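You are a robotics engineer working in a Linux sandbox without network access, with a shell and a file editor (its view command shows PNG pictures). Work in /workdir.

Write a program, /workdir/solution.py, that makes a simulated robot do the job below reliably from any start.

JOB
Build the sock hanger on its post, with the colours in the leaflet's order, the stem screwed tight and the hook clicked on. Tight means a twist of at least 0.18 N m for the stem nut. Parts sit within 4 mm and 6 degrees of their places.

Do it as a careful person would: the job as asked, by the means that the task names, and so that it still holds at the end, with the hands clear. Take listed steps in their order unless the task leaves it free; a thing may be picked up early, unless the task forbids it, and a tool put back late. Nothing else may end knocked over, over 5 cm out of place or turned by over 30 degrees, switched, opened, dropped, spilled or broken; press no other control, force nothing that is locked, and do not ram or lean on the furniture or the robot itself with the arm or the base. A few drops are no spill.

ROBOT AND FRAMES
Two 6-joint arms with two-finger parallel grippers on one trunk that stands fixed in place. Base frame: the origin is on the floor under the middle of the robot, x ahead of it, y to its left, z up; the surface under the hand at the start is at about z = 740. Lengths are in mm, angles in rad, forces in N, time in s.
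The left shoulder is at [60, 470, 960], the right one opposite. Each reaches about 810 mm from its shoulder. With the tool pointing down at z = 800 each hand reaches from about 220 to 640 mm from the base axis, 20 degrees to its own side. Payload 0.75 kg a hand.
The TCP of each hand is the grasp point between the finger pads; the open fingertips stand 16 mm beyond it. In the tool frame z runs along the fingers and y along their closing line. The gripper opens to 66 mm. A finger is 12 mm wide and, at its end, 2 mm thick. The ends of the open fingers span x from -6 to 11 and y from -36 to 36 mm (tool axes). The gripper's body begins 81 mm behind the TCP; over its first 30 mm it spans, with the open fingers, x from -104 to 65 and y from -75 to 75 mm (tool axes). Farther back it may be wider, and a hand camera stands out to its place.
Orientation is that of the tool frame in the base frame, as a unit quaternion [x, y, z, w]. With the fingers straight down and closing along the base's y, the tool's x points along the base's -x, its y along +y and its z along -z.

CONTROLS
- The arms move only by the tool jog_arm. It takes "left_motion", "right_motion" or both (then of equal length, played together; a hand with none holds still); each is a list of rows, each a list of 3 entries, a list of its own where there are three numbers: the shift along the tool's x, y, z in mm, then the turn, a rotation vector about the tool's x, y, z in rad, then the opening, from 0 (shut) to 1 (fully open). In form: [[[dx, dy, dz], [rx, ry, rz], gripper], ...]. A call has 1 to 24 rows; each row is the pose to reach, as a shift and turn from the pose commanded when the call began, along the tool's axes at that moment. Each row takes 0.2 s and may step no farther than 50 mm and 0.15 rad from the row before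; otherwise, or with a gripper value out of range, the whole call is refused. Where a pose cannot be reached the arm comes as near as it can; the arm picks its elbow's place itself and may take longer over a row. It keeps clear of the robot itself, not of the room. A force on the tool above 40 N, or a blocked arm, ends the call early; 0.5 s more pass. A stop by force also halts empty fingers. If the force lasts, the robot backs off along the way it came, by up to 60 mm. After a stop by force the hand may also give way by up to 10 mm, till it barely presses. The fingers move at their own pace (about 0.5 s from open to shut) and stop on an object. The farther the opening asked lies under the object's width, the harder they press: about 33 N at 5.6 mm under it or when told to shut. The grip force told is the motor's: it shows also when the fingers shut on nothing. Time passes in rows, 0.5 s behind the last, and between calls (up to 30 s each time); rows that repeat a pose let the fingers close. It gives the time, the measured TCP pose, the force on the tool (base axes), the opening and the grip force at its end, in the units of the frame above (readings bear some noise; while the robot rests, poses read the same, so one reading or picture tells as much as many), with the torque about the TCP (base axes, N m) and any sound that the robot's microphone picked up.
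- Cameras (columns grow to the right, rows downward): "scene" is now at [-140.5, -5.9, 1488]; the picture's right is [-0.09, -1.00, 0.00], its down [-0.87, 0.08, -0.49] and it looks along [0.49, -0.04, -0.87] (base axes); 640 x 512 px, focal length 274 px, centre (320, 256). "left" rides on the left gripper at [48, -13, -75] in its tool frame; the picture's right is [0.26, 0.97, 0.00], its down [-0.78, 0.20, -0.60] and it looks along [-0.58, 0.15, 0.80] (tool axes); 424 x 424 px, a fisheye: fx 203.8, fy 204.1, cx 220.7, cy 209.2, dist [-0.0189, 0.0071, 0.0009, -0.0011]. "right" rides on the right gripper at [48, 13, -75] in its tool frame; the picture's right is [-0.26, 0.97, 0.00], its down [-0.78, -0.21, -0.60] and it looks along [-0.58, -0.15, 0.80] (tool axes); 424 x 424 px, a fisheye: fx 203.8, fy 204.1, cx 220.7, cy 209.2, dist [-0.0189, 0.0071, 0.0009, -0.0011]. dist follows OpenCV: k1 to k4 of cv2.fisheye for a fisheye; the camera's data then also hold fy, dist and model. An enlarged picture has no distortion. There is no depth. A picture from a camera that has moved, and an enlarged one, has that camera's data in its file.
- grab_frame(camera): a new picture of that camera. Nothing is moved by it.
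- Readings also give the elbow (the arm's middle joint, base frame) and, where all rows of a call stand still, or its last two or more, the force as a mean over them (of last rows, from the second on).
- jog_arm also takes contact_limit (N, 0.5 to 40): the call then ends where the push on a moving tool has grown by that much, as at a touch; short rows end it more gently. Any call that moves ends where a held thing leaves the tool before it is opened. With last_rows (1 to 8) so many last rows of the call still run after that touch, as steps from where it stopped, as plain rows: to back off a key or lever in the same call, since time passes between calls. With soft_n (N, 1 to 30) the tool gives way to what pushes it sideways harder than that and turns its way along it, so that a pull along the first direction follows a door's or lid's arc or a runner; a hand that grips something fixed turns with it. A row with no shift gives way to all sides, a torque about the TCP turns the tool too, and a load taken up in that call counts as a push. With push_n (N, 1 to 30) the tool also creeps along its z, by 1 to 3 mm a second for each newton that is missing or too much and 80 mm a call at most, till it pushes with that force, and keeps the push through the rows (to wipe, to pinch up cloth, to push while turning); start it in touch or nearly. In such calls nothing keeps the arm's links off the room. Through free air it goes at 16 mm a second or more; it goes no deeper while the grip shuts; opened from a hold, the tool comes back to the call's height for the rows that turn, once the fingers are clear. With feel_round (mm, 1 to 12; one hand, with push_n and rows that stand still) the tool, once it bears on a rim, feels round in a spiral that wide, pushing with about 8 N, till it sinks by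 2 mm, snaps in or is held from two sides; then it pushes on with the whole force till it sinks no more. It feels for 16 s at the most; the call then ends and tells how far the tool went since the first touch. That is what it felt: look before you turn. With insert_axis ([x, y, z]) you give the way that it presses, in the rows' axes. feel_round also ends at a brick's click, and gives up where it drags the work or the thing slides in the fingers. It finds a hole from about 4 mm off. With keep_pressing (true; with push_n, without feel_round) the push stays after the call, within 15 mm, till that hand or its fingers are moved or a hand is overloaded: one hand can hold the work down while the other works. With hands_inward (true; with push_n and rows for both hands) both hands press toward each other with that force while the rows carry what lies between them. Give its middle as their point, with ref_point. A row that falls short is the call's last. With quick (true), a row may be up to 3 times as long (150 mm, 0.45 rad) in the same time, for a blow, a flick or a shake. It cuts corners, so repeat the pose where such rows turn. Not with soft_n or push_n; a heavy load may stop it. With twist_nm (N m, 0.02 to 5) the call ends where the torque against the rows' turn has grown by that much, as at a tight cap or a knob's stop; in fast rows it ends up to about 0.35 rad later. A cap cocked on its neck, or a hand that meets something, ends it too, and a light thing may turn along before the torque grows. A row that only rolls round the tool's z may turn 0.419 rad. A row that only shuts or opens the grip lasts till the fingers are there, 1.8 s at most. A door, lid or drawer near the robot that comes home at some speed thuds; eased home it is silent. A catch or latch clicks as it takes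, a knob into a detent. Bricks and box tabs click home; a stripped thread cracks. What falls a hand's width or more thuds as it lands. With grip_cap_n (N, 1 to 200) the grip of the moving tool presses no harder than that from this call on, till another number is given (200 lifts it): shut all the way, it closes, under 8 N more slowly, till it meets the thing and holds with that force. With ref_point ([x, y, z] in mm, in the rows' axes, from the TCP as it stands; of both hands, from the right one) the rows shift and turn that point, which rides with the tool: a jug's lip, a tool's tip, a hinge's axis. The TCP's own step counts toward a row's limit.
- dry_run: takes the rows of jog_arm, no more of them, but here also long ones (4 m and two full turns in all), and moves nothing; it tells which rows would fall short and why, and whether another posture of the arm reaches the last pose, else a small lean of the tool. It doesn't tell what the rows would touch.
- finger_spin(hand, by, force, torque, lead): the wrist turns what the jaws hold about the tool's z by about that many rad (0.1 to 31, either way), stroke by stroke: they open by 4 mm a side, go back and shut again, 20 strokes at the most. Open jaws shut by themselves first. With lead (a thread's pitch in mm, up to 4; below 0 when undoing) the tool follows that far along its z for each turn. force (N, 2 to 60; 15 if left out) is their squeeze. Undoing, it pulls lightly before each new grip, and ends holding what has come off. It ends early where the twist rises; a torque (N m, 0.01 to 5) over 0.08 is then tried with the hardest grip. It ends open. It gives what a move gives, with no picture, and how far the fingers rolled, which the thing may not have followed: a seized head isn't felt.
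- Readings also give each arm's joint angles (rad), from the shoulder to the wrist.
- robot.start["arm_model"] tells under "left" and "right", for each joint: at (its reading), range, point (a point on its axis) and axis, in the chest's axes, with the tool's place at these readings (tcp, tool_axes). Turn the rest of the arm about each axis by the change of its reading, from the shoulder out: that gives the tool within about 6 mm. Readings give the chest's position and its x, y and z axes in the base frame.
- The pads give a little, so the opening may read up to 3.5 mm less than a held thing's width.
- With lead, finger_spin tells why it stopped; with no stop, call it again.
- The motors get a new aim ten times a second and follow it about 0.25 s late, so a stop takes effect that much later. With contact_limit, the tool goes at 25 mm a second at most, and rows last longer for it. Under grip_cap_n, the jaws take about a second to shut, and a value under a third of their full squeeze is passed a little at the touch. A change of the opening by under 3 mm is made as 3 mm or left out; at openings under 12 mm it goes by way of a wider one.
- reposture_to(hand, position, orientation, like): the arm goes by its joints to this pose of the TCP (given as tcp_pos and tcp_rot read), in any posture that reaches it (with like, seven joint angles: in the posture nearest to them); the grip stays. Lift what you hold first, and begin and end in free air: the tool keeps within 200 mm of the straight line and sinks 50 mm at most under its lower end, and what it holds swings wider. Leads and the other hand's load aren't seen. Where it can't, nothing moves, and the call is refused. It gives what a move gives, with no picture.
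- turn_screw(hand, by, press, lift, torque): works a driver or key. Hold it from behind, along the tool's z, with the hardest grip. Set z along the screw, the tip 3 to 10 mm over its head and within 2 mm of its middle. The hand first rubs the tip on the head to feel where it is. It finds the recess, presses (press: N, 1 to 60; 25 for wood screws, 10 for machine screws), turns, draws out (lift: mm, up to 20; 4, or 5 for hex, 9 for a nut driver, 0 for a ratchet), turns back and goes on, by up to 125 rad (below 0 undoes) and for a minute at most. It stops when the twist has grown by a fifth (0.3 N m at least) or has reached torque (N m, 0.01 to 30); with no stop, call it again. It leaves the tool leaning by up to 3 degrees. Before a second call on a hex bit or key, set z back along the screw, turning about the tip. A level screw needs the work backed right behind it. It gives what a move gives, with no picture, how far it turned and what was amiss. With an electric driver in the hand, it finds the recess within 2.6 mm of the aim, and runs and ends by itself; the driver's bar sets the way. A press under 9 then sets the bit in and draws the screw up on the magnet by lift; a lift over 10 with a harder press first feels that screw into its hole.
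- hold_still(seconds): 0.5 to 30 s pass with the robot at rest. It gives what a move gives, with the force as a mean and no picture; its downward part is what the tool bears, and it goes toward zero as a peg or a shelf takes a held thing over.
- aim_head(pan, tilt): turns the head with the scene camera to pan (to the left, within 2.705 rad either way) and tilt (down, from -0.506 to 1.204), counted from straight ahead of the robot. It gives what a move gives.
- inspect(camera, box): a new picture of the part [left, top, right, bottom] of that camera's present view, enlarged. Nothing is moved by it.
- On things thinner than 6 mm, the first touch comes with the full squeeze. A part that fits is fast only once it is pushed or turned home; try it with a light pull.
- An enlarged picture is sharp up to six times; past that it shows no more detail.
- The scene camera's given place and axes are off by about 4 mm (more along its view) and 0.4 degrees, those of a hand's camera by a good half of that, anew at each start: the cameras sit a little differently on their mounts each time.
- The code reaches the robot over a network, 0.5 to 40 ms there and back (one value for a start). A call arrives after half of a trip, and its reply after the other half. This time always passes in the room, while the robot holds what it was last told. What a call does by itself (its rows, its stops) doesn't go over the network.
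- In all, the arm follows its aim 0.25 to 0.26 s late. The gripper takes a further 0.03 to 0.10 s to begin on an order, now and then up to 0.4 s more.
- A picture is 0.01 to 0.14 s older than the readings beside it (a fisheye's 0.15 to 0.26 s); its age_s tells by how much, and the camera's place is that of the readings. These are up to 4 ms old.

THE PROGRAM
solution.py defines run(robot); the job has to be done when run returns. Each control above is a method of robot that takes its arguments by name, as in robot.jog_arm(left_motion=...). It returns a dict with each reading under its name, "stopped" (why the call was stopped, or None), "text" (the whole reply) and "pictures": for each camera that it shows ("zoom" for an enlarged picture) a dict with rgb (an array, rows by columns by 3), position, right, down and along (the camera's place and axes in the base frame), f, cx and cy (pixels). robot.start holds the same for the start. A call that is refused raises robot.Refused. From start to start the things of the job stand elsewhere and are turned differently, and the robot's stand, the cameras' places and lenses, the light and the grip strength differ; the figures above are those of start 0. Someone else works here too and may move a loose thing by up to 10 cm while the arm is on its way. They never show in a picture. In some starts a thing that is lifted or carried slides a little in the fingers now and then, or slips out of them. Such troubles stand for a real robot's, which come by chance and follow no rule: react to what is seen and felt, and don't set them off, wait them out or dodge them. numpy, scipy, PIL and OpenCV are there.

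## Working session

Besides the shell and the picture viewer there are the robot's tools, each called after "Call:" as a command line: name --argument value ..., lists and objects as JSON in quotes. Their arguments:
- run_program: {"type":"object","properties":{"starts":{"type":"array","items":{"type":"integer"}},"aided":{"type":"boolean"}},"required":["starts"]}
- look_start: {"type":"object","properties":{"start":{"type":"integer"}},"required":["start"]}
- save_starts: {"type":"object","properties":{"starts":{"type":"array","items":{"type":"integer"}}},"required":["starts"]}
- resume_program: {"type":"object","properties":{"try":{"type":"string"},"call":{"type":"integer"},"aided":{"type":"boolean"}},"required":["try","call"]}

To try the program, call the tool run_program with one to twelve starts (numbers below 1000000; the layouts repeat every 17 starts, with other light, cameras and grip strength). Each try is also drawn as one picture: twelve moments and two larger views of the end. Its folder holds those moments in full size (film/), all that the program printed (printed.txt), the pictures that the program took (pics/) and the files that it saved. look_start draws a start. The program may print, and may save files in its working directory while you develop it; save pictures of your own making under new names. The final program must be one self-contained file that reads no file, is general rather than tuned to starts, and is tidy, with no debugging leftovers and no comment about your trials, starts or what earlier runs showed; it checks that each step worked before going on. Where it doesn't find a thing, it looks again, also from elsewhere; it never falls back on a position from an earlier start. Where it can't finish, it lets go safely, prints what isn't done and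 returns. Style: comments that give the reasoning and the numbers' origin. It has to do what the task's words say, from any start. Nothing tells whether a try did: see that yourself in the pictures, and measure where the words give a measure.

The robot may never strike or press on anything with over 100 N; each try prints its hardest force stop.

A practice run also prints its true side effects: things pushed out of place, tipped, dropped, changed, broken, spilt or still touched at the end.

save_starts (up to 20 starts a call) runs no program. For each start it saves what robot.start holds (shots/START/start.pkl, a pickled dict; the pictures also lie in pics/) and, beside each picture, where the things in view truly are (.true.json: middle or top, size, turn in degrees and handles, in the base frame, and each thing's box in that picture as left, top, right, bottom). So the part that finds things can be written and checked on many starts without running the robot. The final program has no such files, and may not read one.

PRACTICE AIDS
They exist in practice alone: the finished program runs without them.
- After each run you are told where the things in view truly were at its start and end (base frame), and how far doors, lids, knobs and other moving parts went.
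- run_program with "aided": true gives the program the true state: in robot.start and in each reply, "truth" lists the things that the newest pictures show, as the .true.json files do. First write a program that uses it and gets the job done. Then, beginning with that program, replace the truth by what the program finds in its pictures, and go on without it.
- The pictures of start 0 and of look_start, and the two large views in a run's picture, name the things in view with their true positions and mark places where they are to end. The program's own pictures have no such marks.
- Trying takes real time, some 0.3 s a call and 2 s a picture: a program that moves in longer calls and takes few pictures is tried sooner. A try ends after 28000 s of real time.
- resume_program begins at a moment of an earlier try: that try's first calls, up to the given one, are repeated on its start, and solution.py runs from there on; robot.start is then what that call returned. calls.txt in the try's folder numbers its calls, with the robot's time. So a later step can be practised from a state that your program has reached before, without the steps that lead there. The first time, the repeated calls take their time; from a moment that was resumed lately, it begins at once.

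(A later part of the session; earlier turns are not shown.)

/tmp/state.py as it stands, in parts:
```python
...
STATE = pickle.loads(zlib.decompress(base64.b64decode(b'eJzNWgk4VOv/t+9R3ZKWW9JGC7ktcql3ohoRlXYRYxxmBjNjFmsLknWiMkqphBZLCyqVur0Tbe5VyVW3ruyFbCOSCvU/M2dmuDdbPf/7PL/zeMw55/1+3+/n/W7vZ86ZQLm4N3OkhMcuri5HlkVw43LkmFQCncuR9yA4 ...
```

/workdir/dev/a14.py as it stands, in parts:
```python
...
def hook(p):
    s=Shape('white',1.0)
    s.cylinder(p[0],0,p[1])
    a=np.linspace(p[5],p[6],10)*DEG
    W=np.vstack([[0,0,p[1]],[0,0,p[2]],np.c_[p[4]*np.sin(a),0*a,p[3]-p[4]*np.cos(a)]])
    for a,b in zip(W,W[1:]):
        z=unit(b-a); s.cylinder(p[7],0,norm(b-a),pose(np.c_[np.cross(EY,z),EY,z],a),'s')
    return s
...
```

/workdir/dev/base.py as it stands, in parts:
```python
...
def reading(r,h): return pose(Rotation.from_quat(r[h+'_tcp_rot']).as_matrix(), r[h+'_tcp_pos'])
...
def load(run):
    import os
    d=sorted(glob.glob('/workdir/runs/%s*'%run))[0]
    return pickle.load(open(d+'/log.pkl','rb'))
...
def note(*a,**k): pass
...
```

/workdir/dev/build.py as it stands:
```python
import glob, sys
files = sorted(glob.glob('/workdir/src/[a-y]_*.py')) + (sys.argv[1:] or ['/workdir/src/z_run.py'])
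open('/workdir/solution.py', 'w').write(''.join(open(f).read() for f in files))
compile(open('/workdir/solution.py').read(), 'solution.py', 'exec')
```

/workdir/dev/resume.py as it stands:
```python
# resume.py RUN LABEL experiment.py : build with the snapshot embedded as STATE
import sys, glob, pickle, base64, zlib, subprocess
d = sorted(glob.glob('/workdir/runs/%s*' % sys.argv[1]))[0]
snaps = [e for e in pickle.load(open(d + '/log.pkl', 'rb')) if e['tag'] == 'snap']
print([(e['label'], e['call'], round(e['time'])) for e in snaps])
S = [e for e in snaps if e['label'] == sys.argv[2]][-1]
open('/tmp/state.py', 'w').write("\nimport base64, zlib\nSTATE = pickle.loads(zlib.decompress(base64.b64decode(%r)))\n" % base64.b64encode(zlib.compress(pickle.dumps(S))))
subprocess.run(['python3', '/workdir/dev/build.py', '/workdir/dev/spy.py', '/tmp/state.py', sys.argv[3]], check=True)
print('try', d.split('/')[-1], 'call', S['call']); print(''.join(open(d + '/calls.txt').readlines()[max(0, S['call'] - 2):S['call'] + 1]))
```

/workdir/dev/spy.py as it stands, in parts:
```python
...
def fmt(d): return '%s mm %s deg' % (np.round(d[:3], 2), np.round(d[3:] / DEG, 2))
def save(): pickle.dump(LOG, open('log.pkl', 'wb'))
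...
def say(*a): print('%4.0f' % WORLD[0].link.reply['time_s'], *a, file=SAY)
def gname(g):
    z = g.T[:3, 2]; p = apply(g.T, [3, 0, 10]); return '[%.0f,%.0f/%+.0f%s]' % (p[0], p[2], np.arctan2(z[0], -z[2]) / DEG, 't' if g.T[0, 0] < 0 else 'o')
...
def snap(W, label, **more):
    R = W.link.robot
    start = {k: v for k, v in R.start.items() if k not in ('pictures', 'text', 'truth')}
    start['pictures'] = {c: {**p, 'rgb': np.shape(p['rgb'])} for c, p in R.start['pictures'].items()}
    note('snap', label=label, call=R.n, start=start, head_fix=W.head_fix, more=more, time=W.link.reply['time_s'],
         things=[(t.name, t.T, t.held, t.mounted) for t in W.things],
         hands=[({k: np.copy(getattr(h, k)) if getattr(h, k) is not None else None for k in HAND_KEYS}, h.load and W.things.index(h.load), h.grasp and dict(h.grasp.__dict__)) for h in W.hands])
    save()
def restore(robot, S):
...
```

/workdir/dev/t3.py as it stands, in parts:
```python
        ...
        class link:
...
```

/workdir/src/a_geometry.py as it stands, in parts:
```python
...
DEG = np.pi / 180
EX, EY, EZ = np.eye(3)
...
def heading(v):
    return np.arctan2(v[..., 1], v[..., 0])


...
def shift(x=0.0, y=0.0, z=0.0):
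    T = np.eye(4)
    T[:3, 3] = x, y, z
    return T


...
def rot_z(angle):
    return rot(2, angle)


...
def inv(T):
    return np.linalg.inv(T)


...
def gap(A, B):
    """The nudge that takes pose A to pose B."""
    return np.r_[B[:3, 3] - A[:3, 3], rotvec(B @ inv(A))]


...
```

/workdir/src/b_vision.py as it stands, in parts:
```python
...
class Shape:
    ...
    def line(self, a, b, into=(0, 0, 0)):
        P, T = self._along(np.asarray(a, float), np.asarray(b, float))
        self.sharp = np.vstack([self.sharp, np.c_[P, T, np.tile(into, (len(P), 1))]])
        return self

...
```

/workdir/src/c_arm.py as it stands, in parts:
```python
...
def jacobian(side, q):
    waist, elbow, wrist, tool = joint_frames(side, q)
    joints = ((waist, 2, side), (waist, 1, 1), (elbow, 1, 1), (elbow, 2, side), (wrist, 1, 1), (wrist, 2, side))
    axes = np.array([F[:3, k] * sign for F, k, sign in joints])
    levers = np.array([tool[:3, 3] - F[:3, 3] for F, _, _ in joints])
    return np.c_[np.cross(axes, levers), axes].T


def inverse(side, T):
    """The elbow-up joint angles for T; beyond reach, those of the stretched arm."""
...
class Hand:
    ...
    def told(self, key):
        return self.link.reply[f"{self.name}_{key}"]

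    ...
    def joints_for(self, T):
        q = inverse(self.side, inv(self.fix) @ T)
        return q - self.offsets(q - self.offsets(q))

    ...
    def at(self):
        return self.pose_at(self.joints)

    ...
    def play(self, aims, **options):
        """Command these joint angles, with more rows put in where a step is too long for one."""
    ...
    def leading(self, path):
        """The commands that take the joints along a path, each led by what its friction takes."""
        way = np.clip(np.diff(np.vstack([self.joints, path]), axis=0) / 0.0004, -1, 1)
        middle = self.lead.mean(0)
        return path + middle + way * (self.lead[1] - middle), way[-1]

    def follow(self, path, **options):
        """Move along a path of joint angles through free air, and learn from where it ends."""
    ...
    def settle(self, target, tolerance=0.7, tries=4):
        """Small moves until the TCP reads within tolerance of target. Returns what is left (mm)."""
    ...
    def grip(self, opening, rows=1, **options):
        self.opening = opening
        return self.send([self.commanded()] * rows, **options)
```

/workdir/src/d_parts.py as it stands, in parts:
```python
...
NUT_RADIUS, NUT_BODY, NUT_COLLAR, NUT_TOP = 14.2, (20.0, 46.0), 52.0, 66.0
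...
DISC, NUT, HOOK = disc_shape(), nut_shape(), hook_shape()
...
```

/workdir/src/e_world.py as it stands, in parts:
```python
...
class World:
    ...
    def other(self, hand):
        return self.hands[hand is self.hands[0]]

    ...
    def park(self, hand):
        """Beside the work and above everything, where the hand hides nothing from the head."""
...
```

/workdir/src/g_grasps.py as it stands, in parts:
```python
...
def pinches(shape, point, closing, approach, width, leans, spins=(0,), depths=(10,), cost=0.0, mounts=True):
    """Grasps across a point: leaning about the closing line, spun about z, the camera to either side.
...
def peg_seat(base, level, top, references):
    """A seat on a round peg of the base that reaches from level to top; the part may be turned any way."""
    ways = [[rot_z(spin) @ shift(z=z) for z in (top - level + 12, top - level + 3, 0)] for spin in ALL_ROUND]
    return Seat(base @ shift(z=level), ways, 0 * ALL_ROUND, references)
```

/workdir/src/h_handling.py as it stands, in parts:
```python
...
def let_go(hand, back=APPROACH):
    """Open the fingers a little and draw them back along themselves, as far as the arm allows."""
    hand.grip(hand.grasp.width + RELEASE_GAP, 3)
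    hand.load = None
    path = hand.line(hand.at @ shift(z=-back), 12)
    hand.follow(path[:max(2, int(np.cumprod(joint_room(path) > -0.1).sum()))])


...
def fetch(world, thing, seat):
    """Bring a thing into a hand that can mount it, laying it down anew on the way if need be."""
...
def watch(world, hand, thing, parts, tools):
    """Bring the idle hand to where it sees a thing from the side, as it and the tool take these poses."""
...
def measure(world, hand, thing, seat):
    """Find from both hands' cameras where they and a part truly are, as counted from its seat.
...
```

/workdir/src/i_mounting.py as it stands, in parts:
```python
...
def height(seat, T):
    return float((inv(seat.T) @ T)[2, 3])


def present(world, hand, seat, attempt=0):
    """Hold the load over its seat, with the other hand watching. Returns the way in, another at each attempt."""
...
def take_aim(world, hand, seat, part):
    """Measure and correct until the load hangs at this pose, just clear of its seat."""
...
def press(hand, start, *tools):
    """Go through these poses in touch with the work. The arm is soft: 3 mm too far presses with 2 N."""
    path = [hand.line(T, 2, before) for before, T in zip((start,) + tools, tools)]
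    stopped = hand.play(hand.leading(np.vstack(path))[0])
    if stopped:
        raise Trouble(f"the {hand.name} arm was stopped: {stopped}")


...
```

```bash
cd /workdir && ls runs | tail -5 && cat runs/019_start1/say.txt
```

```text
018_start1
018_start10
018_start3
018_start9
019_start1
 141    start [0.55 0.85 8.29] az -0.2 lag -0.20 F [-3.8 -4.6  5.7] M [-0.04  0.12 -0.22] w 26.2  
 143    down [1.79 1.31 8.23] az 0.1 lag -0.36 F [-0.9 -1.4 11.3] M [-0.09  0.3   0.21] w 26.2  
 144 measure [0.77 0.64 0.33 0.48 0.66 0.6 ] [189 134 186 175 120 148] tool [-0.76 -0.73  0.03] mm [0.29 0.26 0.12] deg part [-0.93  0.   -0.06] mm [-0.04 -0.12  0.02] deg
 144    measured [0.19 0.57 8.19] az 0.3 lag -0.20 F [-1.8 -0.9 10.9] M [-0.04  0.24  0.17] w 26.2  
 149 measure [0.76 0.67 0.24 0.46 0.59 0.54] [165 168 195 173 131 151] tool [ 0.9   0.3  -0.54] mm [0.14 0.41 0.03] deg part [ 0.4   0.42 -0.36] mm [-0.32 -0.77  0.31] deg
 149 free [0.45 0.44 7.82] mm [-0.32 -0.77  0.31] deg
 149 stroke [-1,37/-40o] [295. 165.]
 167    stroke 0 [ 0.99 -0.82  6.44] az -64.9 lag 0.02 F [18.2 12.7  0.7] M [-0.14  0.05  0.1 ] w 26.7  
 169        [ 0.42 -0.29  5.58] az -99.9 lag -0.06 F [15.7 12.   0.1] M [0.03 0.37 0.18] w 26.5  
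 171        [ 0.66 -0.91  3.76] az -135.3 lag 0.43 F [-3.3 -5.4  0.2] M [ 0.36 -0.06  0.03] w 26.5  
 172        [-0.72 -1.23  3.51] az -164.7 lag -0.12 F [ -7.3 -12.6   1.1] M [ 0.46 -0.08  0.15] w 26.5  
 174        [-1.59  0.88  3.2 ] az 165.1 lag -0.13 F [-10.2 -18.5   0.2] M [ 0.45 -0.1   0.24] w 26.5  
 183 seen 0.62 [0.29 1.32 8.9 ] mm [ 1.58 -0.07 -0.  ] deg 
 186    stroke 1 [-0.24 -1.08  1.64] az -65.0 lag 0.21 F [25.4 18.  -0.3] M [-0.08  0.23  0.2 ] w 26.2  
 188        [-1.   -0.32  1.39] az -99.5 lag -0.37 F [15.  11.7 -1.1] M [-0.07  0.32  0.18] w 26.2  
 189        [-1.45 -0.28 -0.36] az -134.8 lag -0.02 F [1.4 2.7 0.2] M [ 0.18  0.07 -0.01] w 26.2  
 191        [-2.37  0.01  1.85] az -164.9 lag 0.05 F [ -8.1 -12.8  -2.9] M [ 0.38 -0.08  0.19] w 25.9  
 193        [-2.54  2.43  0.93] az 165.3 lag -0.27 F [ -9.6 -18.9  -2.4] M [ 0.45 -0.1   0.25] w 25.9  
 202 seen 0.61 [0.21 1.09 8.18] mm [ 1.63 -0.05 -0.  ] deg 
 203    stroke 2 [ 0.12 -0.86  8.62] az -64.8 lag -0.30 F [-7.2 -5.  -0.5] M [ 0.1   0.   -0.04] w 26.2  
 205        [0.03 0.07 8.36] az -100.1 lag 0.18 F [ 3.5  2.4 -3.5] M [ 0.3  -0.08  0.01] w 26.2  
 207        [1.19 0.28 6.06] az -135.3 lag 0.57 F [5.9 5.3 3.2] M [-0.15  0.38  0.04] w 26.2  
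 209        [ 1.08 -0.15  5.47] az -165.3 lag 0.43 F [ -6.5 -11.4   0. ] M [ 0.48 -0.12  0.14] w 26.2  
 210        [0.79 0.92 4.61] az 164.9 lag 0.22 F [ -9.1 -18.5   0.5] M [ 0.39 -0.13  0.2 ] w 26.2  
 219 seen 0.65 [0.2  1.27 8.43] mm [ 1.73  0.11 -0.  ] deg 
 222    stroke 3 [-0.15 -0.94  3.4 ] az -65.0 lag 0.13 F [10.6  6.9 -0.1] M [ 0.16  0.01 -0.02] w 26.7  
 224        [-0.55 -0.19  1.75] az -99.6 lag -0.31 F [17.5 13.   0.3] M [0.08 0.31 0.21] w 26.7  
 226        [-0.4  -0.72  0.26] az -134.9 lag 0.08 F [0.9 0.8 0.9] M [ 0.16 -0.01  0.  ] w 26.7  
 227        [-2.38 -1.    0.57] az -164.7 lag -0.24 F [ -7.8 -13.1   0.9] M [ 0.35 -0.07  0.15] w 26.5  
 229        [-2.54  1.21  0.08] az 165.1 lag 0.06 F [-10.7 -20.   -0.5] M [ 0.44 -0.11  0.21] w 26.5  
 237 seen 0.62 [0.06 1.08 7.22] mm [ 1.55  0.04 -0.  ] deg 
 240    stroke 4 [ 0.84 -1.06  6.16] az -65.0 lag 0.11 F [-17.2 -13.2   0.1] M [-0.03 -0.28 -0.22] w 26.2  
 242        [ 0.97 -0.29  5.18] az -99.7 lag -0.26 F [16.5 12.2 -2.5] M [-0.09  0.35  0.18] w 25.9  
 244        [ 0.83 -1.13  3.22] az -134.8 lag 0.02 F [-7.  -7.2 -0.3] M [ 0.41 -0.24  0.06] w 25.9  
 246        [ 0.12 -1.12  2.75] az -165.0 lag 0.07 F [ -8.8 -12.7  -0.5] M [ 0.35 -0.05  0.12] w 25.9  
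 248        [-0.45  0.29  1.95] az 165.3 lag -0.15 F [ -9.9 -19.4  -1.1] M [ 0.39 -0.06  0.19] w 25.9  
 256 seen 0.63 [-0.47 -0.23  6.  ] mm [-0.73 -0.37  0.  ] deg 
 259    stroke 5 [ 0.3  -0.72  7.24] az -64.8 lag -0.00 F [-6.1 -4.4 -5.6] M [ 0.29 -0.17 -0.21] w 26.2  
 261        [ 0.65 -0.42  3.99] az -99.3 lag -0.51 F [16.8 13.  -4.5] M [0.05 0.28 0.17] w 26.2  
 263        [ 0.48 -1.15  2.36] az -135.1 lag 0.37 F [-3.5 -5.6 -1.4] M [ 0.4  -0.19  0.05] w 26.2  
 265        [ 0.12 -1.85  2.9 ] az -164.9 lag 0.01 F [ -7.9 -14.   -0.3] M [ 0.32 -0.13  0.12] w 26.2  
 266        [-0.83  0.14  1.56] az 165.0 lag 0.03 F [-11.1 -19.7  -2.4] M [ 0.29 -0.09  0.16] w 26.2  
 275 seen 0.62 [0.37 1.86 7.24] mm [ 1.47 -0.   -0.  ] deg 
 276    stroke 6 [ 0.57 -0.81  8.36] az -65.2 lag 0.20 F [-11.6  -7.4   1.2] M [ 0.3  -0.11 -0.21] w 26.7  
 278        [0.63 0.1  7.22] az -100.0 lag 0.15 F [15.3 12.9 -0.3] M [-0.01  0.31  0.22] w 26.5  
 280        [ 1.28 -0.22  5.26] az -135.0 lag 0.10 F [ 0.9 -0.4  1.8] M [-0.01  0.24  0.02] w 26.5  
 282        [ 0.84 -0.97  4.66] az -165.2 lag 0.35 F [ -8.4 -13.9   0.7] M [0.4  0.04 0.18] w 26.5  
 284        [0.51 0.27 3.55] az 164.8 lag 0.24 F [-10.4 -19.2   0.9] M [ 0.45 -0.17  0.21] w 26.5  
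 292 seen 0.61 [ 0.09 -0.02  6.5 ] mm [-0.52 -0.49  0.  ] deg 
 295    stroke 7 [ 0.8  -0.23  9.91] az -65.0 lag -0.05 F [-10.4  -6.6  -0.5] M [ 0.36 -0.13 -0.14] w 26.2  
 297        [0.94 0.53 8.04] az -100.0 lag 0.17 F [14.8 11.3 -0.3] M [0.   0.36 0.17] w 26.2  
 299        [ 1.02 -0.34  6.51] az -135.0 lag 0.19 F [-6.4 -7.3 -0.6] M [ 0.32 -0.06  0.  ] w 26.2  
 301        [ 1.76 -0.4   5.44] az -165.4 lag 0.54 F [ -7.6 -14.1  -0.3] M [ 0.45 -0.02  0.14] w 26.2  
 302        [1.1  0.35 4.76] az 165.0 lag 0.07 F [-10.  -19.1  -0.2] M [ 0.28 -0.35  0.21] w 26.2  
 311 seen 0.66 [-0.03  1.12  7.42] mm [ 1.42  0.03 -0.  ] deg 
 314    stroke 8 [ 0.4  -0.19 11.76] az -64.9 lag 0.14 F [-11.3  -7.2  -5.6] M [ 0.14 -0.07 -0.23] w 26.2  
 316        [0.23 0.17 6.86] az -99.7 lag -0.21 F [17.  12.7 -2.7] M [0.08 0.24 0.17] w 26.2  
 318        [ 0.14 -0.43  5.13] az -134.7 lag -0.21 F [ -9.4 -12.   -1.5] M [ 0.27 -0.15  0.  ] w 26.2  
 320        [ 0.2  -0.67  4.34] az -165.4 lag 0.61 F [ -6.6 -12.   -1.7] M [ 0.47 -0.04  0.19] w 26.2  
 321        [0.12 0.84 3.84] az 164.9 lag 0.03 F [-10.8 -19.6  -2.3] M [ 0.27 -0.33  0.23] w 26.2  
 330 seen 0.61 [-0.38  1.42  5.55] mm [ 1.69  0.18 -0.  ] deg 
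 331    stroke 9 [-0.17 -0.74  9.68] az -64.6 lag -0.28 F [-13.6  -9.3  -2.9] M [ 0.29 -0.11 -0.17] w 26.7  
 333        [0.24 0.03 6.  ] az -99.7 lag -0.18 F [16.4 13.8 -2.2] M [0.11 0.22 0.19] w 26.5  
 335        [ 0.91 -0.35  4.33] az -134.9 lag 0.17 F [-6.9 -8.  -0.3] M [ 0.27 -0.02 -0.01] w 26.5  
 337        [ 1.41 -0.82  3.58] az -165.3 lag 0.48 F [ -5.8 -11.3  -0.7] M [ 0.42 -0.14  0.15] w 26.5  
 338        [0.88 0.64 2.86] az 164.9 lag 0.24 F [-11.1 -20.3  -2.9] M [ 0.3  -0.35  0.18] w 26.5  
 347 seen 0.63 [-0.55  0.99  2.75] mm [-0.54 -0.65  0.  ] deg 
 350    stroke 10 [ 0.74 -0.59 12.43] az -65.1 lag 0.04 F [ 3.   2.9 -2.1] M [0.12 0.04 0.  ] w 26.2  
 352        [ 0.47 -0.38  4.46] az -99.8 lag 0.02 F [16.9 13.5 -2.5] M [0.04 0.29 0.15] w 26.2  
 354        [-0.21 -0.58  3.51] az -134.7 lag -0.11 F [-6.6 -6.9 -1. ] M [ 0.2  -0.1  -0.04] w 26.2  
 355        [ 0.04 -0.48  2.47] az -164.9 lag -0.03 F [ -7.1 -13.6  -1.3] M [ 0.38 -0.07  0.13] w 26.2  
 357        [-0.36  0.4   2.09] az 164.9 lag 0.13 F [-11.6 -21.8  -1.3] M [ 0.32 -0.03  0.23] w 26.2  
 366 seen 0.63 [0.55 1.48 7.34] mm [ 1.68 -0.06 -0.  ] deg 
 369    stroke 11 [1.55 0.07 8.01] az -65.2 lag 0.23 F [23.3 15.5 -0.2] M [-0.23  0.2   0.23] w 26.2  
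 371        [ 1.43 -0.16  7.31] az -99.8 lag -0.13 F [16.4 12.4  0.4] M [0.16 0.28 0.2 ] w 26.2  
 372        [ 1.23 -0.64  5.92] az -135.1 lag 0.25 F [-5.2 -5.8  1.1] M [-0.01  0.15 -0.01] w 26.2  
 374        [ 1.35 -0.96  4.87] az -165.1 lag 0.14 F [ -8.4 -13.3   0.9] M [0.32 0.   0.2 ] w 26.2  
 376        [1.   0.01 4.25] az 165.2 lag -0.18 F [-11.8 -18.9  -0.1] M [ 0.26 -0.13  0.19] w 26.2  
 385 seen 0.56 [-0.22 -0.18  2.74] mm [-0.74 -0.53  0.  ] deg 
 388    stroke 12 [0.32 0.19 6.36] az -65.1 lag 0.40 F [23.6 16.4  0.5] M [-0.41  0.2   0.19] w 26.5  
 390        [0.66 0.13 5.86] az -99.8 lag -0.16 F [16.8 13.5 -0.2] M [0.05 0.28 0.18] w 26.5  
 392        [ 0.42 -0.54  4.41] az -134.9 lag 0.00 F [-7.4 -9.5 -0.2] M [0.2  0.   0.01] w 26.5  
 393        [ 0.85 -0.82  3.45] az -165.1 lag 0.34 F [ -7.8 -13.4   0.4] M [ 0.44 -0.1   0.13] w 26.5  
 395        [0.48 1.22 2.79] az 165.1 lag 0.12 F [-10.2 -19.2   0.2] M [ 0.44 -0.04  0.19] w 26.5  
 404 seen 0.65 [-0.75  0.43  3.  ] mm [ 1.36  0.26 -0.  ] deg 
 406    stroke 13 [ 1.21 -0.55  8.06] az -64.6 lag -0.04 F [18.2 13.  -0.1] M [0.06 0.17 0.18] w 26.2  
 408        [ 1.62 -0.56  7.01] az -99.6 lag -0.33 F [15.7 11.2  0.7] M [-0.06  0.26  0.21] w 26.2  
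 410        [ 1.99 -0.99  5.99] az -134.8 lag 0.01 F [-2.4 -4.4  1.8] M [-0.14  0.18  0.  ] w 25.9  
 412        [ 1.44 -1.23  4.49] az -164.6 lag -0.06 F [ -7.2 -12.3   0.8] M [ 0.31 -0.13  0.15] w 25.9  
 414        [ 1.05 -0.55  3.6 ] az 165.3 lag -0.14 F [-12.3 -21.4   0.6] M [ 0.24 -0.03  0.19] w 25.9  
 423 seen 0.59 [0.73 1.5  5.26] mm [ 1.82  0.01 -0.  ] deg 
 423 done
```

View /workdir/runs/019_start1/film.png

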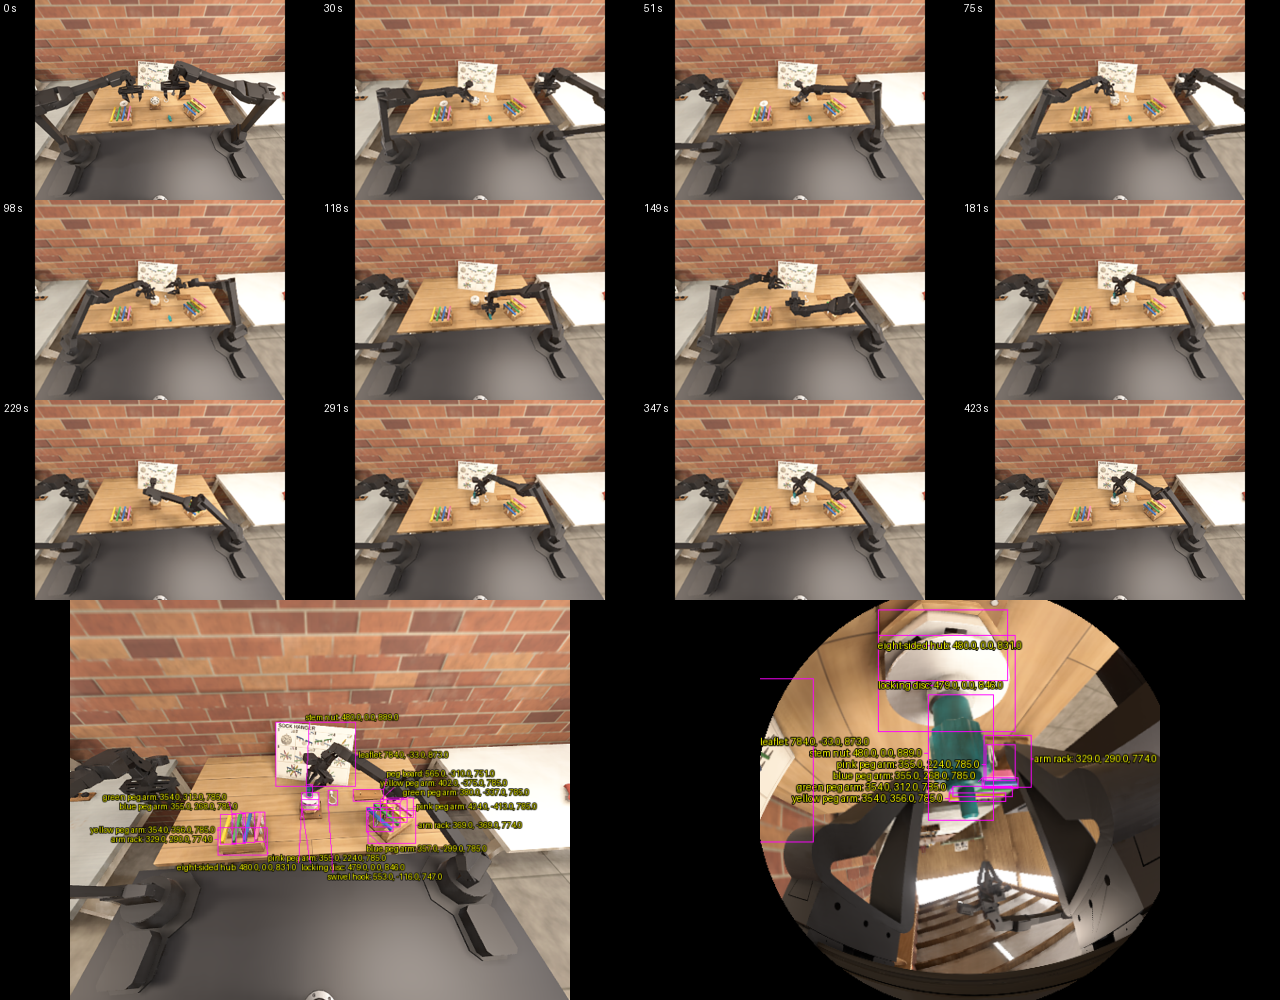

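```bash
cd /workdir && ls runs/019_start1 && tail -5 runs/019_start1/calls.txt | cut -c1-250 && cat > dev/e11.py <<'EOF'


def state(hand, seat, tag):
    P = inv(seat.T) @ hand.at @ hand.load.held
    lag = (inverse(hand.side, hand.command) - hand.joints) * 1000 if hand.command is not None else np.zeros(6)
    M = np.array(hand.told('wrist_torque'))
    say('  ', tag, P[:3, 3], 'az %.1f' % (heading(P[:3, 0]) / DEG), 'lag', lag.round().astype(int), 'F', np.array(hand.told('force')), 'M', M, 'Mtool', M @ hand.reading[:3, :3], 'w', hand.width, hand.link.reply.get('sound', ''), hand.link.reply['stopped'] or '')

def run(robot):
    W = restore(robot, STATE); nut = W.nut
    hand = W.hands[1]; hand.command = None; hand.opening = 44
    seat = peg_seat(W.hub.T, 32.4, 48, [W.disc, W.hub])
    try:
        watch(W, hand, nut, nut.T[None], hand.at[None])
        nut.T = seat.T @ shift(z=2)
        measure(W, hand, nut, seat); say('free', fmt(gap(seat.T, nut.T))); z = height(seat, nut.T); nut.T = seat.T @ shift(z=z)
        grasp = [g for g in pinches(NUT, (0, 0, 38), EY, -EZ, 2 * NUT_RADIUS, (40,), depths=(9,)) if gname(g)[-2] == 'o'][0]
        turns = np.arange(295, 164, -10) * DEG
        W.park(W.other(hand))
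        tools = nut.T @ rot_z(turns) @ grasp.T
        for k in range(4):
            hand.follow(hand.line(tools[0], 10))
            hand.settle(tools[0], 1.0, 2); hand.grip(0, 3); hand.load, hand.grasp, nut.held = nut, grasp, inv(grasp.T)
            state(hand, seat, 'stroke %d' % k)
            for T in tools[1:]:
                hand.play(hand.leading(hand.joints_for(T[None]))[0]); state(hand, seat, '   ')
            hand.grip(44, 3); state(hand, seat, 'open'); hand.load = None
            hand.follow(hand.joints_for(tools[::-1]))
        say('done')
    except Trouble as e:
        say('TROUBLE', e)
    finally:
        save()
EOF
python3 dev/resume.py 019_start1 ready dev/e11.py | cut -c1-200
```

```text
calls.txt
film
film.png
log.pkl
pics
printed.txt
say.txt
solution.py
259 413.6 s jog_arm
260 415.8 s jog_arm
261 421.1 s jog_arm
262 422.6 s jog_arm
263 422.6 s inspect
[('ready', 114, 162)]
try 019_start1 call 114
113 159.5 s jog_arm
114 162.2 s jog_arm
115 164.2 s jog_arm
```

Call:
resume_program --try "019_start1" --call 262

```text
start 1: the program ran to its end; ended at 539 s after 88 calls; force stops 0; side effects: none; picture: runs/020_start1/film.png
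truly, at the start (base frame, mm): blue peg arm middle [355.0, 268.0, 785.0], turned 0.0 degrees; green peg arm middle [380.0, -337.0, 785.0], turned 31.0 degrees; yellow peg arm middle [354.0, 356.0, 785.0], turned 0.0 degrees; pink peg arm middle [424.0, -413.0, 785.0], turned 31.0 degrees; blue peg arm middle [357.0, -299.0, 785.0], turned 31.0 degrees; green peg arm middle [354.0, 312.0, 785.0], turned 0.0 degrees; yellow peg arm middle [402.0, -375.0, 785.0], turned 31.0 degrees; pink peg arm middle [355.0, 224.0, 785.0], turned 0.0 degrees; locking disc middle [524.0, 317.0, 749.0], turned 51.0 degrees; stem nut middle [318.0, -123.0, 754.0], turned -171.0 degrees; swivel hook middle [553.0, -116.0, 747.0], turned -89.0 degrees; arm rack middle [329.0, 290.0, 774.0], turned -90.0 degrees; eight-sided hub middle [480.0, 0.0, 831.0], turned -90.0 degrees; arm rack middle [369.0, -369.0, 774.0], turned -59.0 degrees
truly, at the end (base frame, mm): blue peg arm middle [355.0, 268.0, 785.0], turned 0.0 degrees; green peg arm middle [380.0, -337.0, 785.0], turned 31.0 degrees; yellow peg arm middle [354.0, 356.0, 785.0], turned 0.0 degrees; pink peg arm middle [424.0, -413.0, 785.0], turned 31.0 degrees; blue peg arm middle [357.0, -299.0, 785.0], turned 31.0 degrees; green peg arm middle [354.0, 312.0, 785.0], turned 0.0 degrees; yellow peg arm middle [402.0, -375.0, 785.0], turned 31.0 degrees; pink peg arm middle [355.0, 224.0, 785.0], turned 0.0 degrees; locking disc middle [480.0, -1.0, 846.0], turned 69.0 degrees; stem nut middle [480.0, 0.0, 888.0], turned 151.0 degrees; swivel hook middle [553.0, -116.0, 747.0], turned -89.0 degrees; eight-sided hub middle [480.0, 0.0, 831.0], turned -91.0 degrees; leaflet middle [784.0, -33.0, 873.0], turned -104.0 degrees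; arm rack middle [329.0, 290.0, 774.0], turned -90.0 degrees; peg board middle [565.0, -310.0, 751.0], turned -90.0 degrees; arm rack middle [369.0, -369.0, 774.0], turned -59.0 degrees
```

```bash
cd /workdir && cat $(ls -d runs/* | tail -1)/say.txt
```

```text
 424 watch [  0  15 200  90] 2.0
 433 measure [0.64 0.73 0.61 0.53 0.76 0.65] [132 204 175 179  87 172] tool [ 0.25  1.37 -3.75] mm [0.01 1.06 0.91] deg part [ 0.69  0.14 -0.9 ] mm [-0.39  0.81 -0.72] deg
 433 free [0.76 0.14 1.1 ] mm [-0.39  0.81 -0.72] deg
 445    stroke 0 [ 1.08 -0.76  1.7 ] az -64.9 lag [ -3 -43   7   7  -7  -4] F [14.8 11.7 -0.9] M [ 0.07  0.06 -0.09] Mtool [ 0.04 -0.09  0.09] w 25.9  
 446        [ 0.49 -0.83  1.32] az -74.7 lag [  6 -42   3   3  -9   2] F [21.1 13.9  0.6] M [-0.23  0.16  0.2 ] Mtool [-0.3   0.17 -0.01] w 25.9  
 447        [-0.32 -0.63  1.27] az -84.4 lag [  4 -38  -4   1  -6  11] F [17.8 13.2  0.1] M [0.12 0.19 0.24] Mtool [-0.29 -0.15 -0.07] w 25.9  
 448        [-0.36 -0.09  0.69] az -94.4 lag [  6 -43   2  -4 -11   9] F [16.7 11.4 -0.7] M [-0.09  0.33  0.16] Mtool [-0.35  0.11  0.09] w 25.9  
 449        [-1.13  0.23  0.38] az -104.7 lag [  3 -40  -4  -1  -5   3] F [14.7 12.2  0.4] M [-0.09  0.38  0.14] Mtool [-0.36  0.18  0.11] w 25.9  
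 450        [-1.14  0.24 -0.35] az -114.7 lag [  5 -41  -5 -14  -5  15] F [14.7 12.  -0.2] M [-0.19  0.39  0.11] Mtool [-0.29  0.33  0.09] w 25.9  
 451        [-0.87  0.43 -0.73] az -124.6 lag [  4 -44   1 -10  -9  13] F [13.4 14.2  0.1] M [-0.08  0.28  0.07] Mtool [-0.19  0.22  0.06] w 25.9  
 452        [-1.51 -0.7  -0.76] az -134.8 lag [  4 -38 -10 -11   0  11] F [ 2.7  2.9 -1.9] M [ 0.44 -0.21  0.02] Mtool [-0.13 -0.46  0.09] w 25.9  
 452        [-1.93 -1.19 -1.27] az -144.9 lag [  6  -7 -15 -17   4  14] F [ -8.3 -11.9  -0.1] M [ 0.24 -0.03  0.09] Mtool [-0.19 -0.16  0.04] w 25.9  
 453        [-1.97 -0.06 -1.59] az -155.1 lag [  3 -12  -5 -14  -4   9] F [ -6.8 -12.8   0.8] M [ 0.42 -0.06  0.14] Mtool [-0.36 -0.24  0.12] w 25.9  
 454        [-2.33  0.42 -1.77] az -165.0 lag [  2 -10 -10  -9   2   4] F [ -8.3 -13.    0.5] M [0.33 0.11 0.18] Mtool [-0.38  0.02  0.08] w 25.9  
 455        [-2.67  0.84 -1.91] az -174.9 lag [  2  -5 -22  -4  14  -6] F [ -7.2 -12.9  -1.1] M [0.5  0.   0.18] Mtool [-0.5  -0.05  0.17] w 25.9  
 456        [-3.14  1.27 -1.68] az 175.2 lag [  1   0 -31  -3  20 -12] F [ -9.5 -15.4  -1.7] M [ 0.48 -0.11  0.2 ] Mtool [-0.5  -0.08  0.15] w 25.9  
 457        [-3.06  2.23 -2.01] az 165.1 lag [  0  -7 -17  -7  10  -5] F [-10.4 -18.5  -2.2] M [ 0.33 -0.38  0.25] Mtool [-0.47 -0.29  0.07] w 25.9  
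 459    open [-2.76  1.47 -5.67] az 165.0 lag [  0 -10 -24  -4  15 -12] F [ 9.  15.5  0.4] M [-0.25  0.15 -0.19] Mtool [ 0.34  0.09 -0.03] w 44.0  
 469    stroke 1 [ 1.13 -0.18  4.3 ] az -65.1 lag [  3 -37  -1   2  -4  -4] F [22.9 15.2  1.4] M [-0.29  0.24  0.22] Mtool [-0.41  0.15  0.06] w 26.5  
 470        [1.53 0.14 3.97] az -74.8 lag [  6 -47  19   4 -19  -7] F [21.1 14.4  0.5] M [-0.13  0.32  0.21] Mtool [-0.4   0.03  0.07] w 26.5  
 471        [0.71 0.91 4.04] az -85.0 lag [  2 -39   5   6  -8  -8] F [17.5 12.2 -0.5] M [-0.07  0.4   0.18] Mtool [-0.42  0.03  0.13] w 26.5  
 472        [0.54 0.53 3.96] az -94.4 lag [  5 -39   3  -2 -12   8] F [16.8 13.2 -0.1] M [0.01 0.3  0.23] Mtool [-0.38  0.01  0.02] w 26.5  
 473        [0.67 1.   3.29] az -104.6 lag [  6 -40   2  -6  -9   9] F [15.9 11.5 -0.2] M [0.02 0.3  0.2 ] Mtool [-0.36  0.05  0.04] w 26.5  
 474        [0.44 0.76 2.7 ] az -114.7 lag [  4 -39  -1  -3  -7   8] F [15.  12.  -0.9] M [-0.1   0.35  0.12] Mtool [-0.29  0.23  0.08] w 26.5  
 475        [0.58 0.45 2.09] az -124.9 lag [  5 -40   0  -5  -8   6] F [14.6 13.3 -0.5] M [-0.14  0.28  0.07] Mtool [-0.16  0.27  0.04] w 26.5  
 476        [0.72 0.07 2.07] az -134.8 lag [  7 -38  -5 -14  -1  15] F [6.5 6.  0.4] M [ 0.41 -0.24  0.06] Mtool [-0.12 -0.46  0.03] w 26.5  
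 477        [ 0.15 -0.64  1.86] az -144.8 lag [  5  -3 -11  -3   2   7] F [ -7.5 -11.    2.1] M [0.31 0.03 0.05] Mtool [-0.24 -0.16  0.14] w 26.2  
 478        [ 0.72 -0.06  1.4 ] az -154.9 lag [  6  -3 -14  -1  10   0] F [ -6.9 -11.5   2.2] M [ 0.28 -0.01  0.17] Mtool [-0.3  -0.13  0.03] w 26.2  
 479        [0.86 0.04 0.84] az -164.8 lag [  5  -6 -10   0   7   4] F [ -5.7 -11.2   2.1] M [ 0.36 -0.03  0.19] Mtool [-0.38 -0.13  0.07] w 26.2  
 480        [ 0.57 -0.13  0.55] az -175.0 lag [  6  -1 -19  -1  14  -4] F [ -7.  -13.1   1.4] M [ 0.37 -0.13  0.16] Mtool [-0.38 -0.17  0.1 ] w 26.2  
 480        [-0.01  0.59  0.33] az 175.3 lag [  4   1 -24   1  18  -5] F [ -7.4 -14.9   1.3] M [0.34 0.   0.18] Mtool [-0.38  0.02  0.07] w 26.2  
 481        [ 0.48  0.65 -0.12] az 165.2 lag [  6  -4 -15  -1  11   2] F [ -9.3 -17.2   0. ] M [ 0.22 -0.31  0.24] Mtool [-0.37 -0.25 -0.  ] w 26.2  
 483    open [ 0.61  0.48 -0.22] az 165.2 lag [  6  -5 -13  -1  10   2] F [ -8.9 -15.7  -3. ] M [ 0.3  -0.05  0.2 ] Mtool [-0.36  0.02  0.03] w 44.3  
 494    stroke 2 [ 0.53 -0.86  0.71] az -64.9 lag [  1 -45   3   7  -8  -3] F [23.9 17.3 -0.2] M [-0.01  0.2   0.18] Mtool [-0.26 -0.08 -0.01] w 26.7  
 495        [ 0.39 -0.27  0.45] az -74.7 lag [  4 -47   6   9 -11   0] F [22.4 16.3  0.5] M [-0.15  0.09  0.23] Mtool [-0.25  0.11 -0.09] w 26.5  
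 496        [ 0.17 -0.47 -0.12] az -84.4 lag [  6 -48   5  -1 -14   7] F [19.  14.3  0.6] M [-0.04  0.3   0.21] Mtool [-0.37  0.    0.04] w 26.5  
 497        [-0.19 -0.09 -0.11] az -94.5 lag [  5 -45  -1  -4  -9   9] F [18.  12.3  0.1] M [-0.03  0.33  0.2 ] Mtool [-0.38  0.05  0.06] w 26.5  
 498        [-0.74  0.44 -0.28] az -104.5 lag [  3 -45  -1  -1  -8   7] F [16.3 13.6  0.7] M [-0.04  0.36  0.16] Mtool [-0.36  0.12  0.09] w 26.5  
 499        [-1.09 -0.15 -0.04] az -114.5 lag [  5 -43  -3  -7 -11  13] F [15.7 13.2 -0.3] M [-0.13  0.32  0.12] Mtool [-0.26  0.25  0.06] w 26.5  
 500        [-0.93 -0.15 -0.19] az -124.6 lag [  4 -43  -2  -8 -10  13] F [13.7 13.   1. ] M [-0.21  0.37  0.06] Mtool [-0.19  0.38  0.07] w 26.5  
 500        [-0.65 -0.07 -0.07] az -134.9 lag [  4 -41  -7  -5  -1   4] F [11.9 12.3 -0.4] M [ 0.01  0.09 -0.02] Mtool [-0.04  0.06  0.06] w 26.5  
 501        [-1.4  -1.13  0.86] az -144.6 lag [  5  -3 -13 -10   1  16] F [ -8.3 -11.6   1.2] M [ 0.25 -0.01  0.09] Mtool [-0.21 -0.16  0.06] w 26.5  
 502        [-1.21  0.02  0.63] az -154.1 lag [ 3 -7 -9 -6  1 21] F [ -8.3 -12.7   1.6] M [0.31 0.03 0.3 ] Mtool [-0.41 -0.12 -0.05] w 26.5  
 503        [-1.53  0.13  0.28] az -163.4 lag [  1  -7 -11  -2   4  32] F [ -6.9 -12.    1.3] M [0.36 0.04 0.5 ] Mtool [-0.59 -0.09 -0.16] w 26.5  
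 504        [-2.64  0.55  0.  ] az -173.5 lag [  1  -5 -13  -5   5  29] F [ -6.7 -15.2   1.5] M [0.3  0.   0.46] Mtool [-0.52 -0.06 -0.17] w 26.5  
 505        [-3.1   1.54 -0.4 ] az 176.3 lag [  0 -11  -4  -8  -2  29] F [ -7.  -12.6   1.1] M [ 0.25 -0.06  0.44] Mtool [-0.47 -0.07 -0.18] w 25.9  
 506        [-3.04  1.75 -0.76] az 167.8 lag [ -1  -1 -25  -4  17  46] F [ -9.9 -19.   -0.8] M [0.33 0.06 0.75] Mtool [-0.71  0.08 -0.4 ] w 25.9  
 508    open [-3.14  2.24 -1.67] az 167.8 lag [ -1   0 -29  -4  21  42] F [ 7.1 12.9  0.6] M [-0.25  0.12 -0.22] Mtool [ 0.35  0.08 -0.  ] w 44.0  
 518    stroke 3 [ 0.98 -0.53  1.22] az -65.1 lag [ -4 -41  -3   9  -2  -3] F [15.5 10.7  0.3] M [0.04 0.12 0.01] Mtool [-0.07 -0.09  0.05] w 25.9  
 519        [ 1.38 -0.52  0.42] az -72.8 lag [  4 -38 -12   5   1  53] F [17.2 11.8  0.2] M [ 0.09 -0.06  0.47] Mtool [-0.24 -0.09 -0.41] w 25.9  
 520        [ 1.19 -1.93  0.07] az -82.5 lag [  5 -46   5  10 -18  44] F [18.2 11.2 -0.9] M [-0.09  0.35  0.68] Mtool [-0.71  0.01 -0.29] w 26.5  
 521        [-0.15  0.05  0.08] az -93.3 lag [  3 -45   0   3 -10  30] F [17.1 12.5 -0.6] M [-0.04  0.25  0.42] Mtool [-0.46  0.04 -0.16] w 26.5  
 522        [-0.32  0.59 -0.27] az -103.1 lag [  2 -45  -1   1  -8  37] F [17.2 12.8  0.9] M [-0.04  0.36  0.53] Mtool [-0.61  0.1  -0.19] w 25.9  
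 523        [-1.11 -1.19 -0.81] az -112.7 lag [  3 -41  -8  -3  -9  51] F [15.  10.4  0.1] M [-0.17  0.31  0.57] Mtool [-0.54  0.25 -0.31] w 26.5  
 524        [-1.35 -0.04 -1.09] az -123.7 lag [  1 -44  -3   4 -10  22] F [15.  14.7  0.9] M [-0.19  0.3   0.29] Mtool [-0.3   0.31 -0.14] w 26.5  
 525        [-0.64 -0.64 -1.25] az -134.0 lag [  3 -44  -5  -2  -6  24] F [13.2 14.1  0.5] M [-0.08  0.24  0.28] Mtool [-0.27  0.21 -0.15] w 25.9  
 526        [-2.18 -2.32 -1.29] az -143.7 lag [  1  -5 -15   2  -2  28] F [ -8.8 -13.6   0. ] M [0.33 0.09 0.53] Mtool [-0.58 -0.15 -0.21] w 26.5  
 527        [-2.6  -0.93 -1.43] az -153.5 lag [  2  -6 -16  -4   5  30] F [ -7.7 -12.1   0.9] M [ 0.3  -0.04  0.44] Mtool [-0.47 -0.19 -0.18] w 26.5  
 528        [-2.89 -0.84 -1.58] az -163.4 lag [  2  -5 -18  -6   7  33] F [ -7.2 -13.1   0. ] M [0.34 0.05 0.49] Mtool [-0.57 -0.07 -0.17] w 25.9  
 528        [-4.51 -0.04 -1.92] az -172.9 lag [ -2  -5 -19  -5   6  40] F [ -8.5 -14.1  -0.9] M [ 0.36 -0.01  0.62] Mtool [-0.66 -0.09 -0.26] w 26.5  
 529        [-4.52  1.23 -2.04] az 176.8 lag [ -3  -9 -11  -6   2  34] F [ -8.4 -16.    0.4] M [0.27 0.07 0.51] Mtool [-0.53  0.05 -0.24] w 26.5  
 530        [-4.12  2.09 -2.43] az 166.7 lag [ -2  -6 -18  -7  10  25] F [ -9.3 -20.5  -0.6] M [ 0.31 -0.12  0.58] Mtool [-0.62 -0.08 -0.25] w 25.9  
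 532    open [-4.05  2.07 -3.72] az 166.7 lag [ -2  -6 -23  -5  14  23] F [ 7.  13.2  1.2] M [-0.23  0.17 -0.18] Mtool [ 0.31  0.12 -0.03] w 44.0  
 539 done
```

```bash
cd /workdir && export OMP_NUM_THREADS=1 OPENBLAS_NUM_THREADS=1 && cat dev/ed.py && cat > dev/e12.py <<'EOF'


STIFFNESS = np.array([43, 265, 227, 10.4, 37, 10.4])

def state(hand, seat, tag):
    P = inv(seat.T) @ hand.at @ hand.load.held
    lag = (inverse(hand.side, hand.command) - hand.joints) * 1000 if hand.command is not None else np.zeros(6)
    note('state', q=hand.joints, lag=lag, F=hand.told('force'), M=hand.told('wrist_torque'), side=hand.side)
    say('  ', tag, P[:3, 3], 'tilt', P[:2, 2] / DEG, 'lag', lag.round().astype(int), 'F', np.array(hand.told('force')), 'M', np.array(hand.told('wrist_torque')), 'w', hand.width, hand.link.reply.get('sound', ''), hand.link.reply['stopped'] or '')

def offsets(hand, force, point):
    wrench = np.r_[force, np.cross(point - hand.at[:3, 3], force)]
    return jacobian(hand.side, hand.joints).T @ wrench / 1000 / STIFFNESS

def run(robot):
    W = restore(robot, STATE); nut, hook = W.nut, W.hook
    hand = W.hands[1]; hand.command = None; hand.opening = 44
    W.hands[0].command = None
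    nut.T, nut.mounted = W.hub.T @ shift(z=32.4), True
    seat = peg_seat(W.hub.T, 84.4, 98.4, [nut, W.disc, W.hub])
    try:
        hand.follow(hand.line(hand.at @ shift(z=-45), 12))
        hand = fetch(W, hook, seat)
        way = present(W, hand, seat)
        take_aim(W, hand, seat, way[1]); state(hand, seat, 'hover')
        snap(W, 'hook hover', way=way)
        press(hand, way[1] @ inv(hook.held), shift(z=-3) @ way[-1] @ inv(hook.held)); state(hand, seat, 'pressed')
        measure(W, hand, hook, seat); state(hand, seat, 'measured')
        snap(W, 'hook pressed', way=way)
        for force in (4, 8, 12, 16, 20, 24, 28):
            base = hand.leading(hand.joints_for(shift(z=-1) @ hand.at)[None])[0]
            hand.play(np.repeat(base + offsets(hand, -force * EZ, seat.T[:3, 3]), 3, 0)); state(hand, seat, 'push %d' % force)
            say(hand.link.reply['text'][-300:].replace('\n', ' | '), [k for k in hand.link.reply if 'left' not in k and 'right' not in k] if force == 4 else '')
        hand.play((hand.joints + hand.lead.mean(0))[None]); state(hand, seat, 'slack')
        measure(W, hand, hook, seat); state(hand, seat, 'measured')
        for force in (1, 2, 3):
            base = hand.leading(hand.joints_for(shift(z=1) @ hand.at)[None])[0]
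            hand.play(np.repeat(base + offsets(hand, force * EZ, seat.T[:3, 3]), 3, 0)); state(hand, seat, 'pull %d' % force)
        hand.play((hand.joints + hand.lead.mean(0))[None]); state(hand, seat, 'slack')
        hook.T = hand.at @ hook.held
        let_go(hand)
        measure(W, hand, hook, seat); say('free', fmt(gap(seat.T, hook.T)))
        say('done')
    except Trouble as e:
        say('TROUBLE', e)
    finally:
        save()
EOF
python3 dev/resume.py 019_start1 ready dev/e12.py | cut -c1-200; tail -2 runs/020_start1/calls.txt
```

```text
def sub(p,*pairs):
    p='/workdir/'+p; s=open(p).read()
    for a,b in pairs:
        assert s.count(a)==1,(p,a,s.count(a))
        s=s.replace(a,b)
    open(p,'w').write(s)
def between(p,a,b,new):
    p='/workdir/'+p; s=open(p).read(); i=s.index(a); j=len(s) if b is None else s.index(b,i)
    open(p,'w').write(s[:i]+new+s[j:])
[('ready', 114, 162)]
try 019_start1 call 114
113 159.5 s jog_arm
114 162.2 s jog_arm
115 164.2 s jog_arm

349 537.5 s jog_arm
350 539.0 s jog_arm
```

Call:
resume_program --try "020_start1" --call 350

```text
start 1: the program ran to its end; ended at 613 s after 66 calls; force stops 1, the hardest at 46 N; side effects: none; picture: runs/021_start1/film.png
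truly, at the start (base frame, mm): blue peg arm middle [355.0, 268.0, 785.0], turned 0.0 degrees; green peg arm middle [380.0, -337.0, 785.0], turned 31.0 degrees; yellow peg arm middle [354.0, 356.0, 785.0], turned 0.0 degrees; pink peg arm middle [424.0, -413.0, 785.0], turned 31.0 degrees; blue peg arm middle [357.0, -299.0, 785.0], turned 31.0 degrees; green peg arm middle [354.0, 312.0, 785.0], turned 0.0 degrees; yellow peg arm middle [402.0, -375.0, 785.0], turned 31.0 degrees; pink peg arm middle [355.0, 224.0, 785.0], turned 0.0 degrees; locking disc middle [524.0, 317.0, 749.0], turned 51.0 degrees; stem nut middle [318.0, -123.0, 754.0], turned -171.0 degrees; swivel hook middle [553.0, -116.0, 747.0], turned -89.0 degrees; arm rack middle [329.0, 290.0, 774.0], turned -90.0 degrees; eight-sided hub middle [480.0, 0.0, 831.0], turned -90.0 degrees; arm rack middle [369.0, -369.0, 774.0], turned -59.0 degrees
truly, at the end (base frame, mm): blue peg arm middle [355.0, 268.0, 785.0], turned 0.0 degrees; green peg arm middle [380.0, -337.0, 785.0], turned 31.0 degrees; yellow peg arm middle [354.0, 356.0, 785.0], turned 0.0 degrees; pink peg arm middle [424.0, -413.0, 785.0], turned 31.0 degrees; blue peg arm middle [357.0, -299.0, 785.0], turned 31.0 degrees; green peg arm middle [354.0, 312.0, 785.0], turned 0.0 degrees; yellow peg arm middle [402.0, -375.0, 785.0], turned 31.0 degrees; pink peg arm middle [355.0, 224.0, 785.0], turned 0.0 degrees; locking disc middle [480.0, -1.0, 846.0], turned 70.0 degrees; stem nut middle [480.0, 0.0, 888.0], turned 151.0 degrees; swivel hook middle [480.0, 0.0, 952.0], turned 88.0 degrees; eight-sided hub middle [480.0, 0.0, 831.0], turned -91.0 degrees; arm rack middle [329.0, 290.0, 774.0], turned -90.0 degrees; leaflet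 middle [784.0, -33.0, 873.0], turned -104.0 degrees; peg board middle [565.0, -310.0, 751.0], turned -90.0 degrees; arm rack middle [369.0, -369.0, 774.0], turned -59.0 degrees
```

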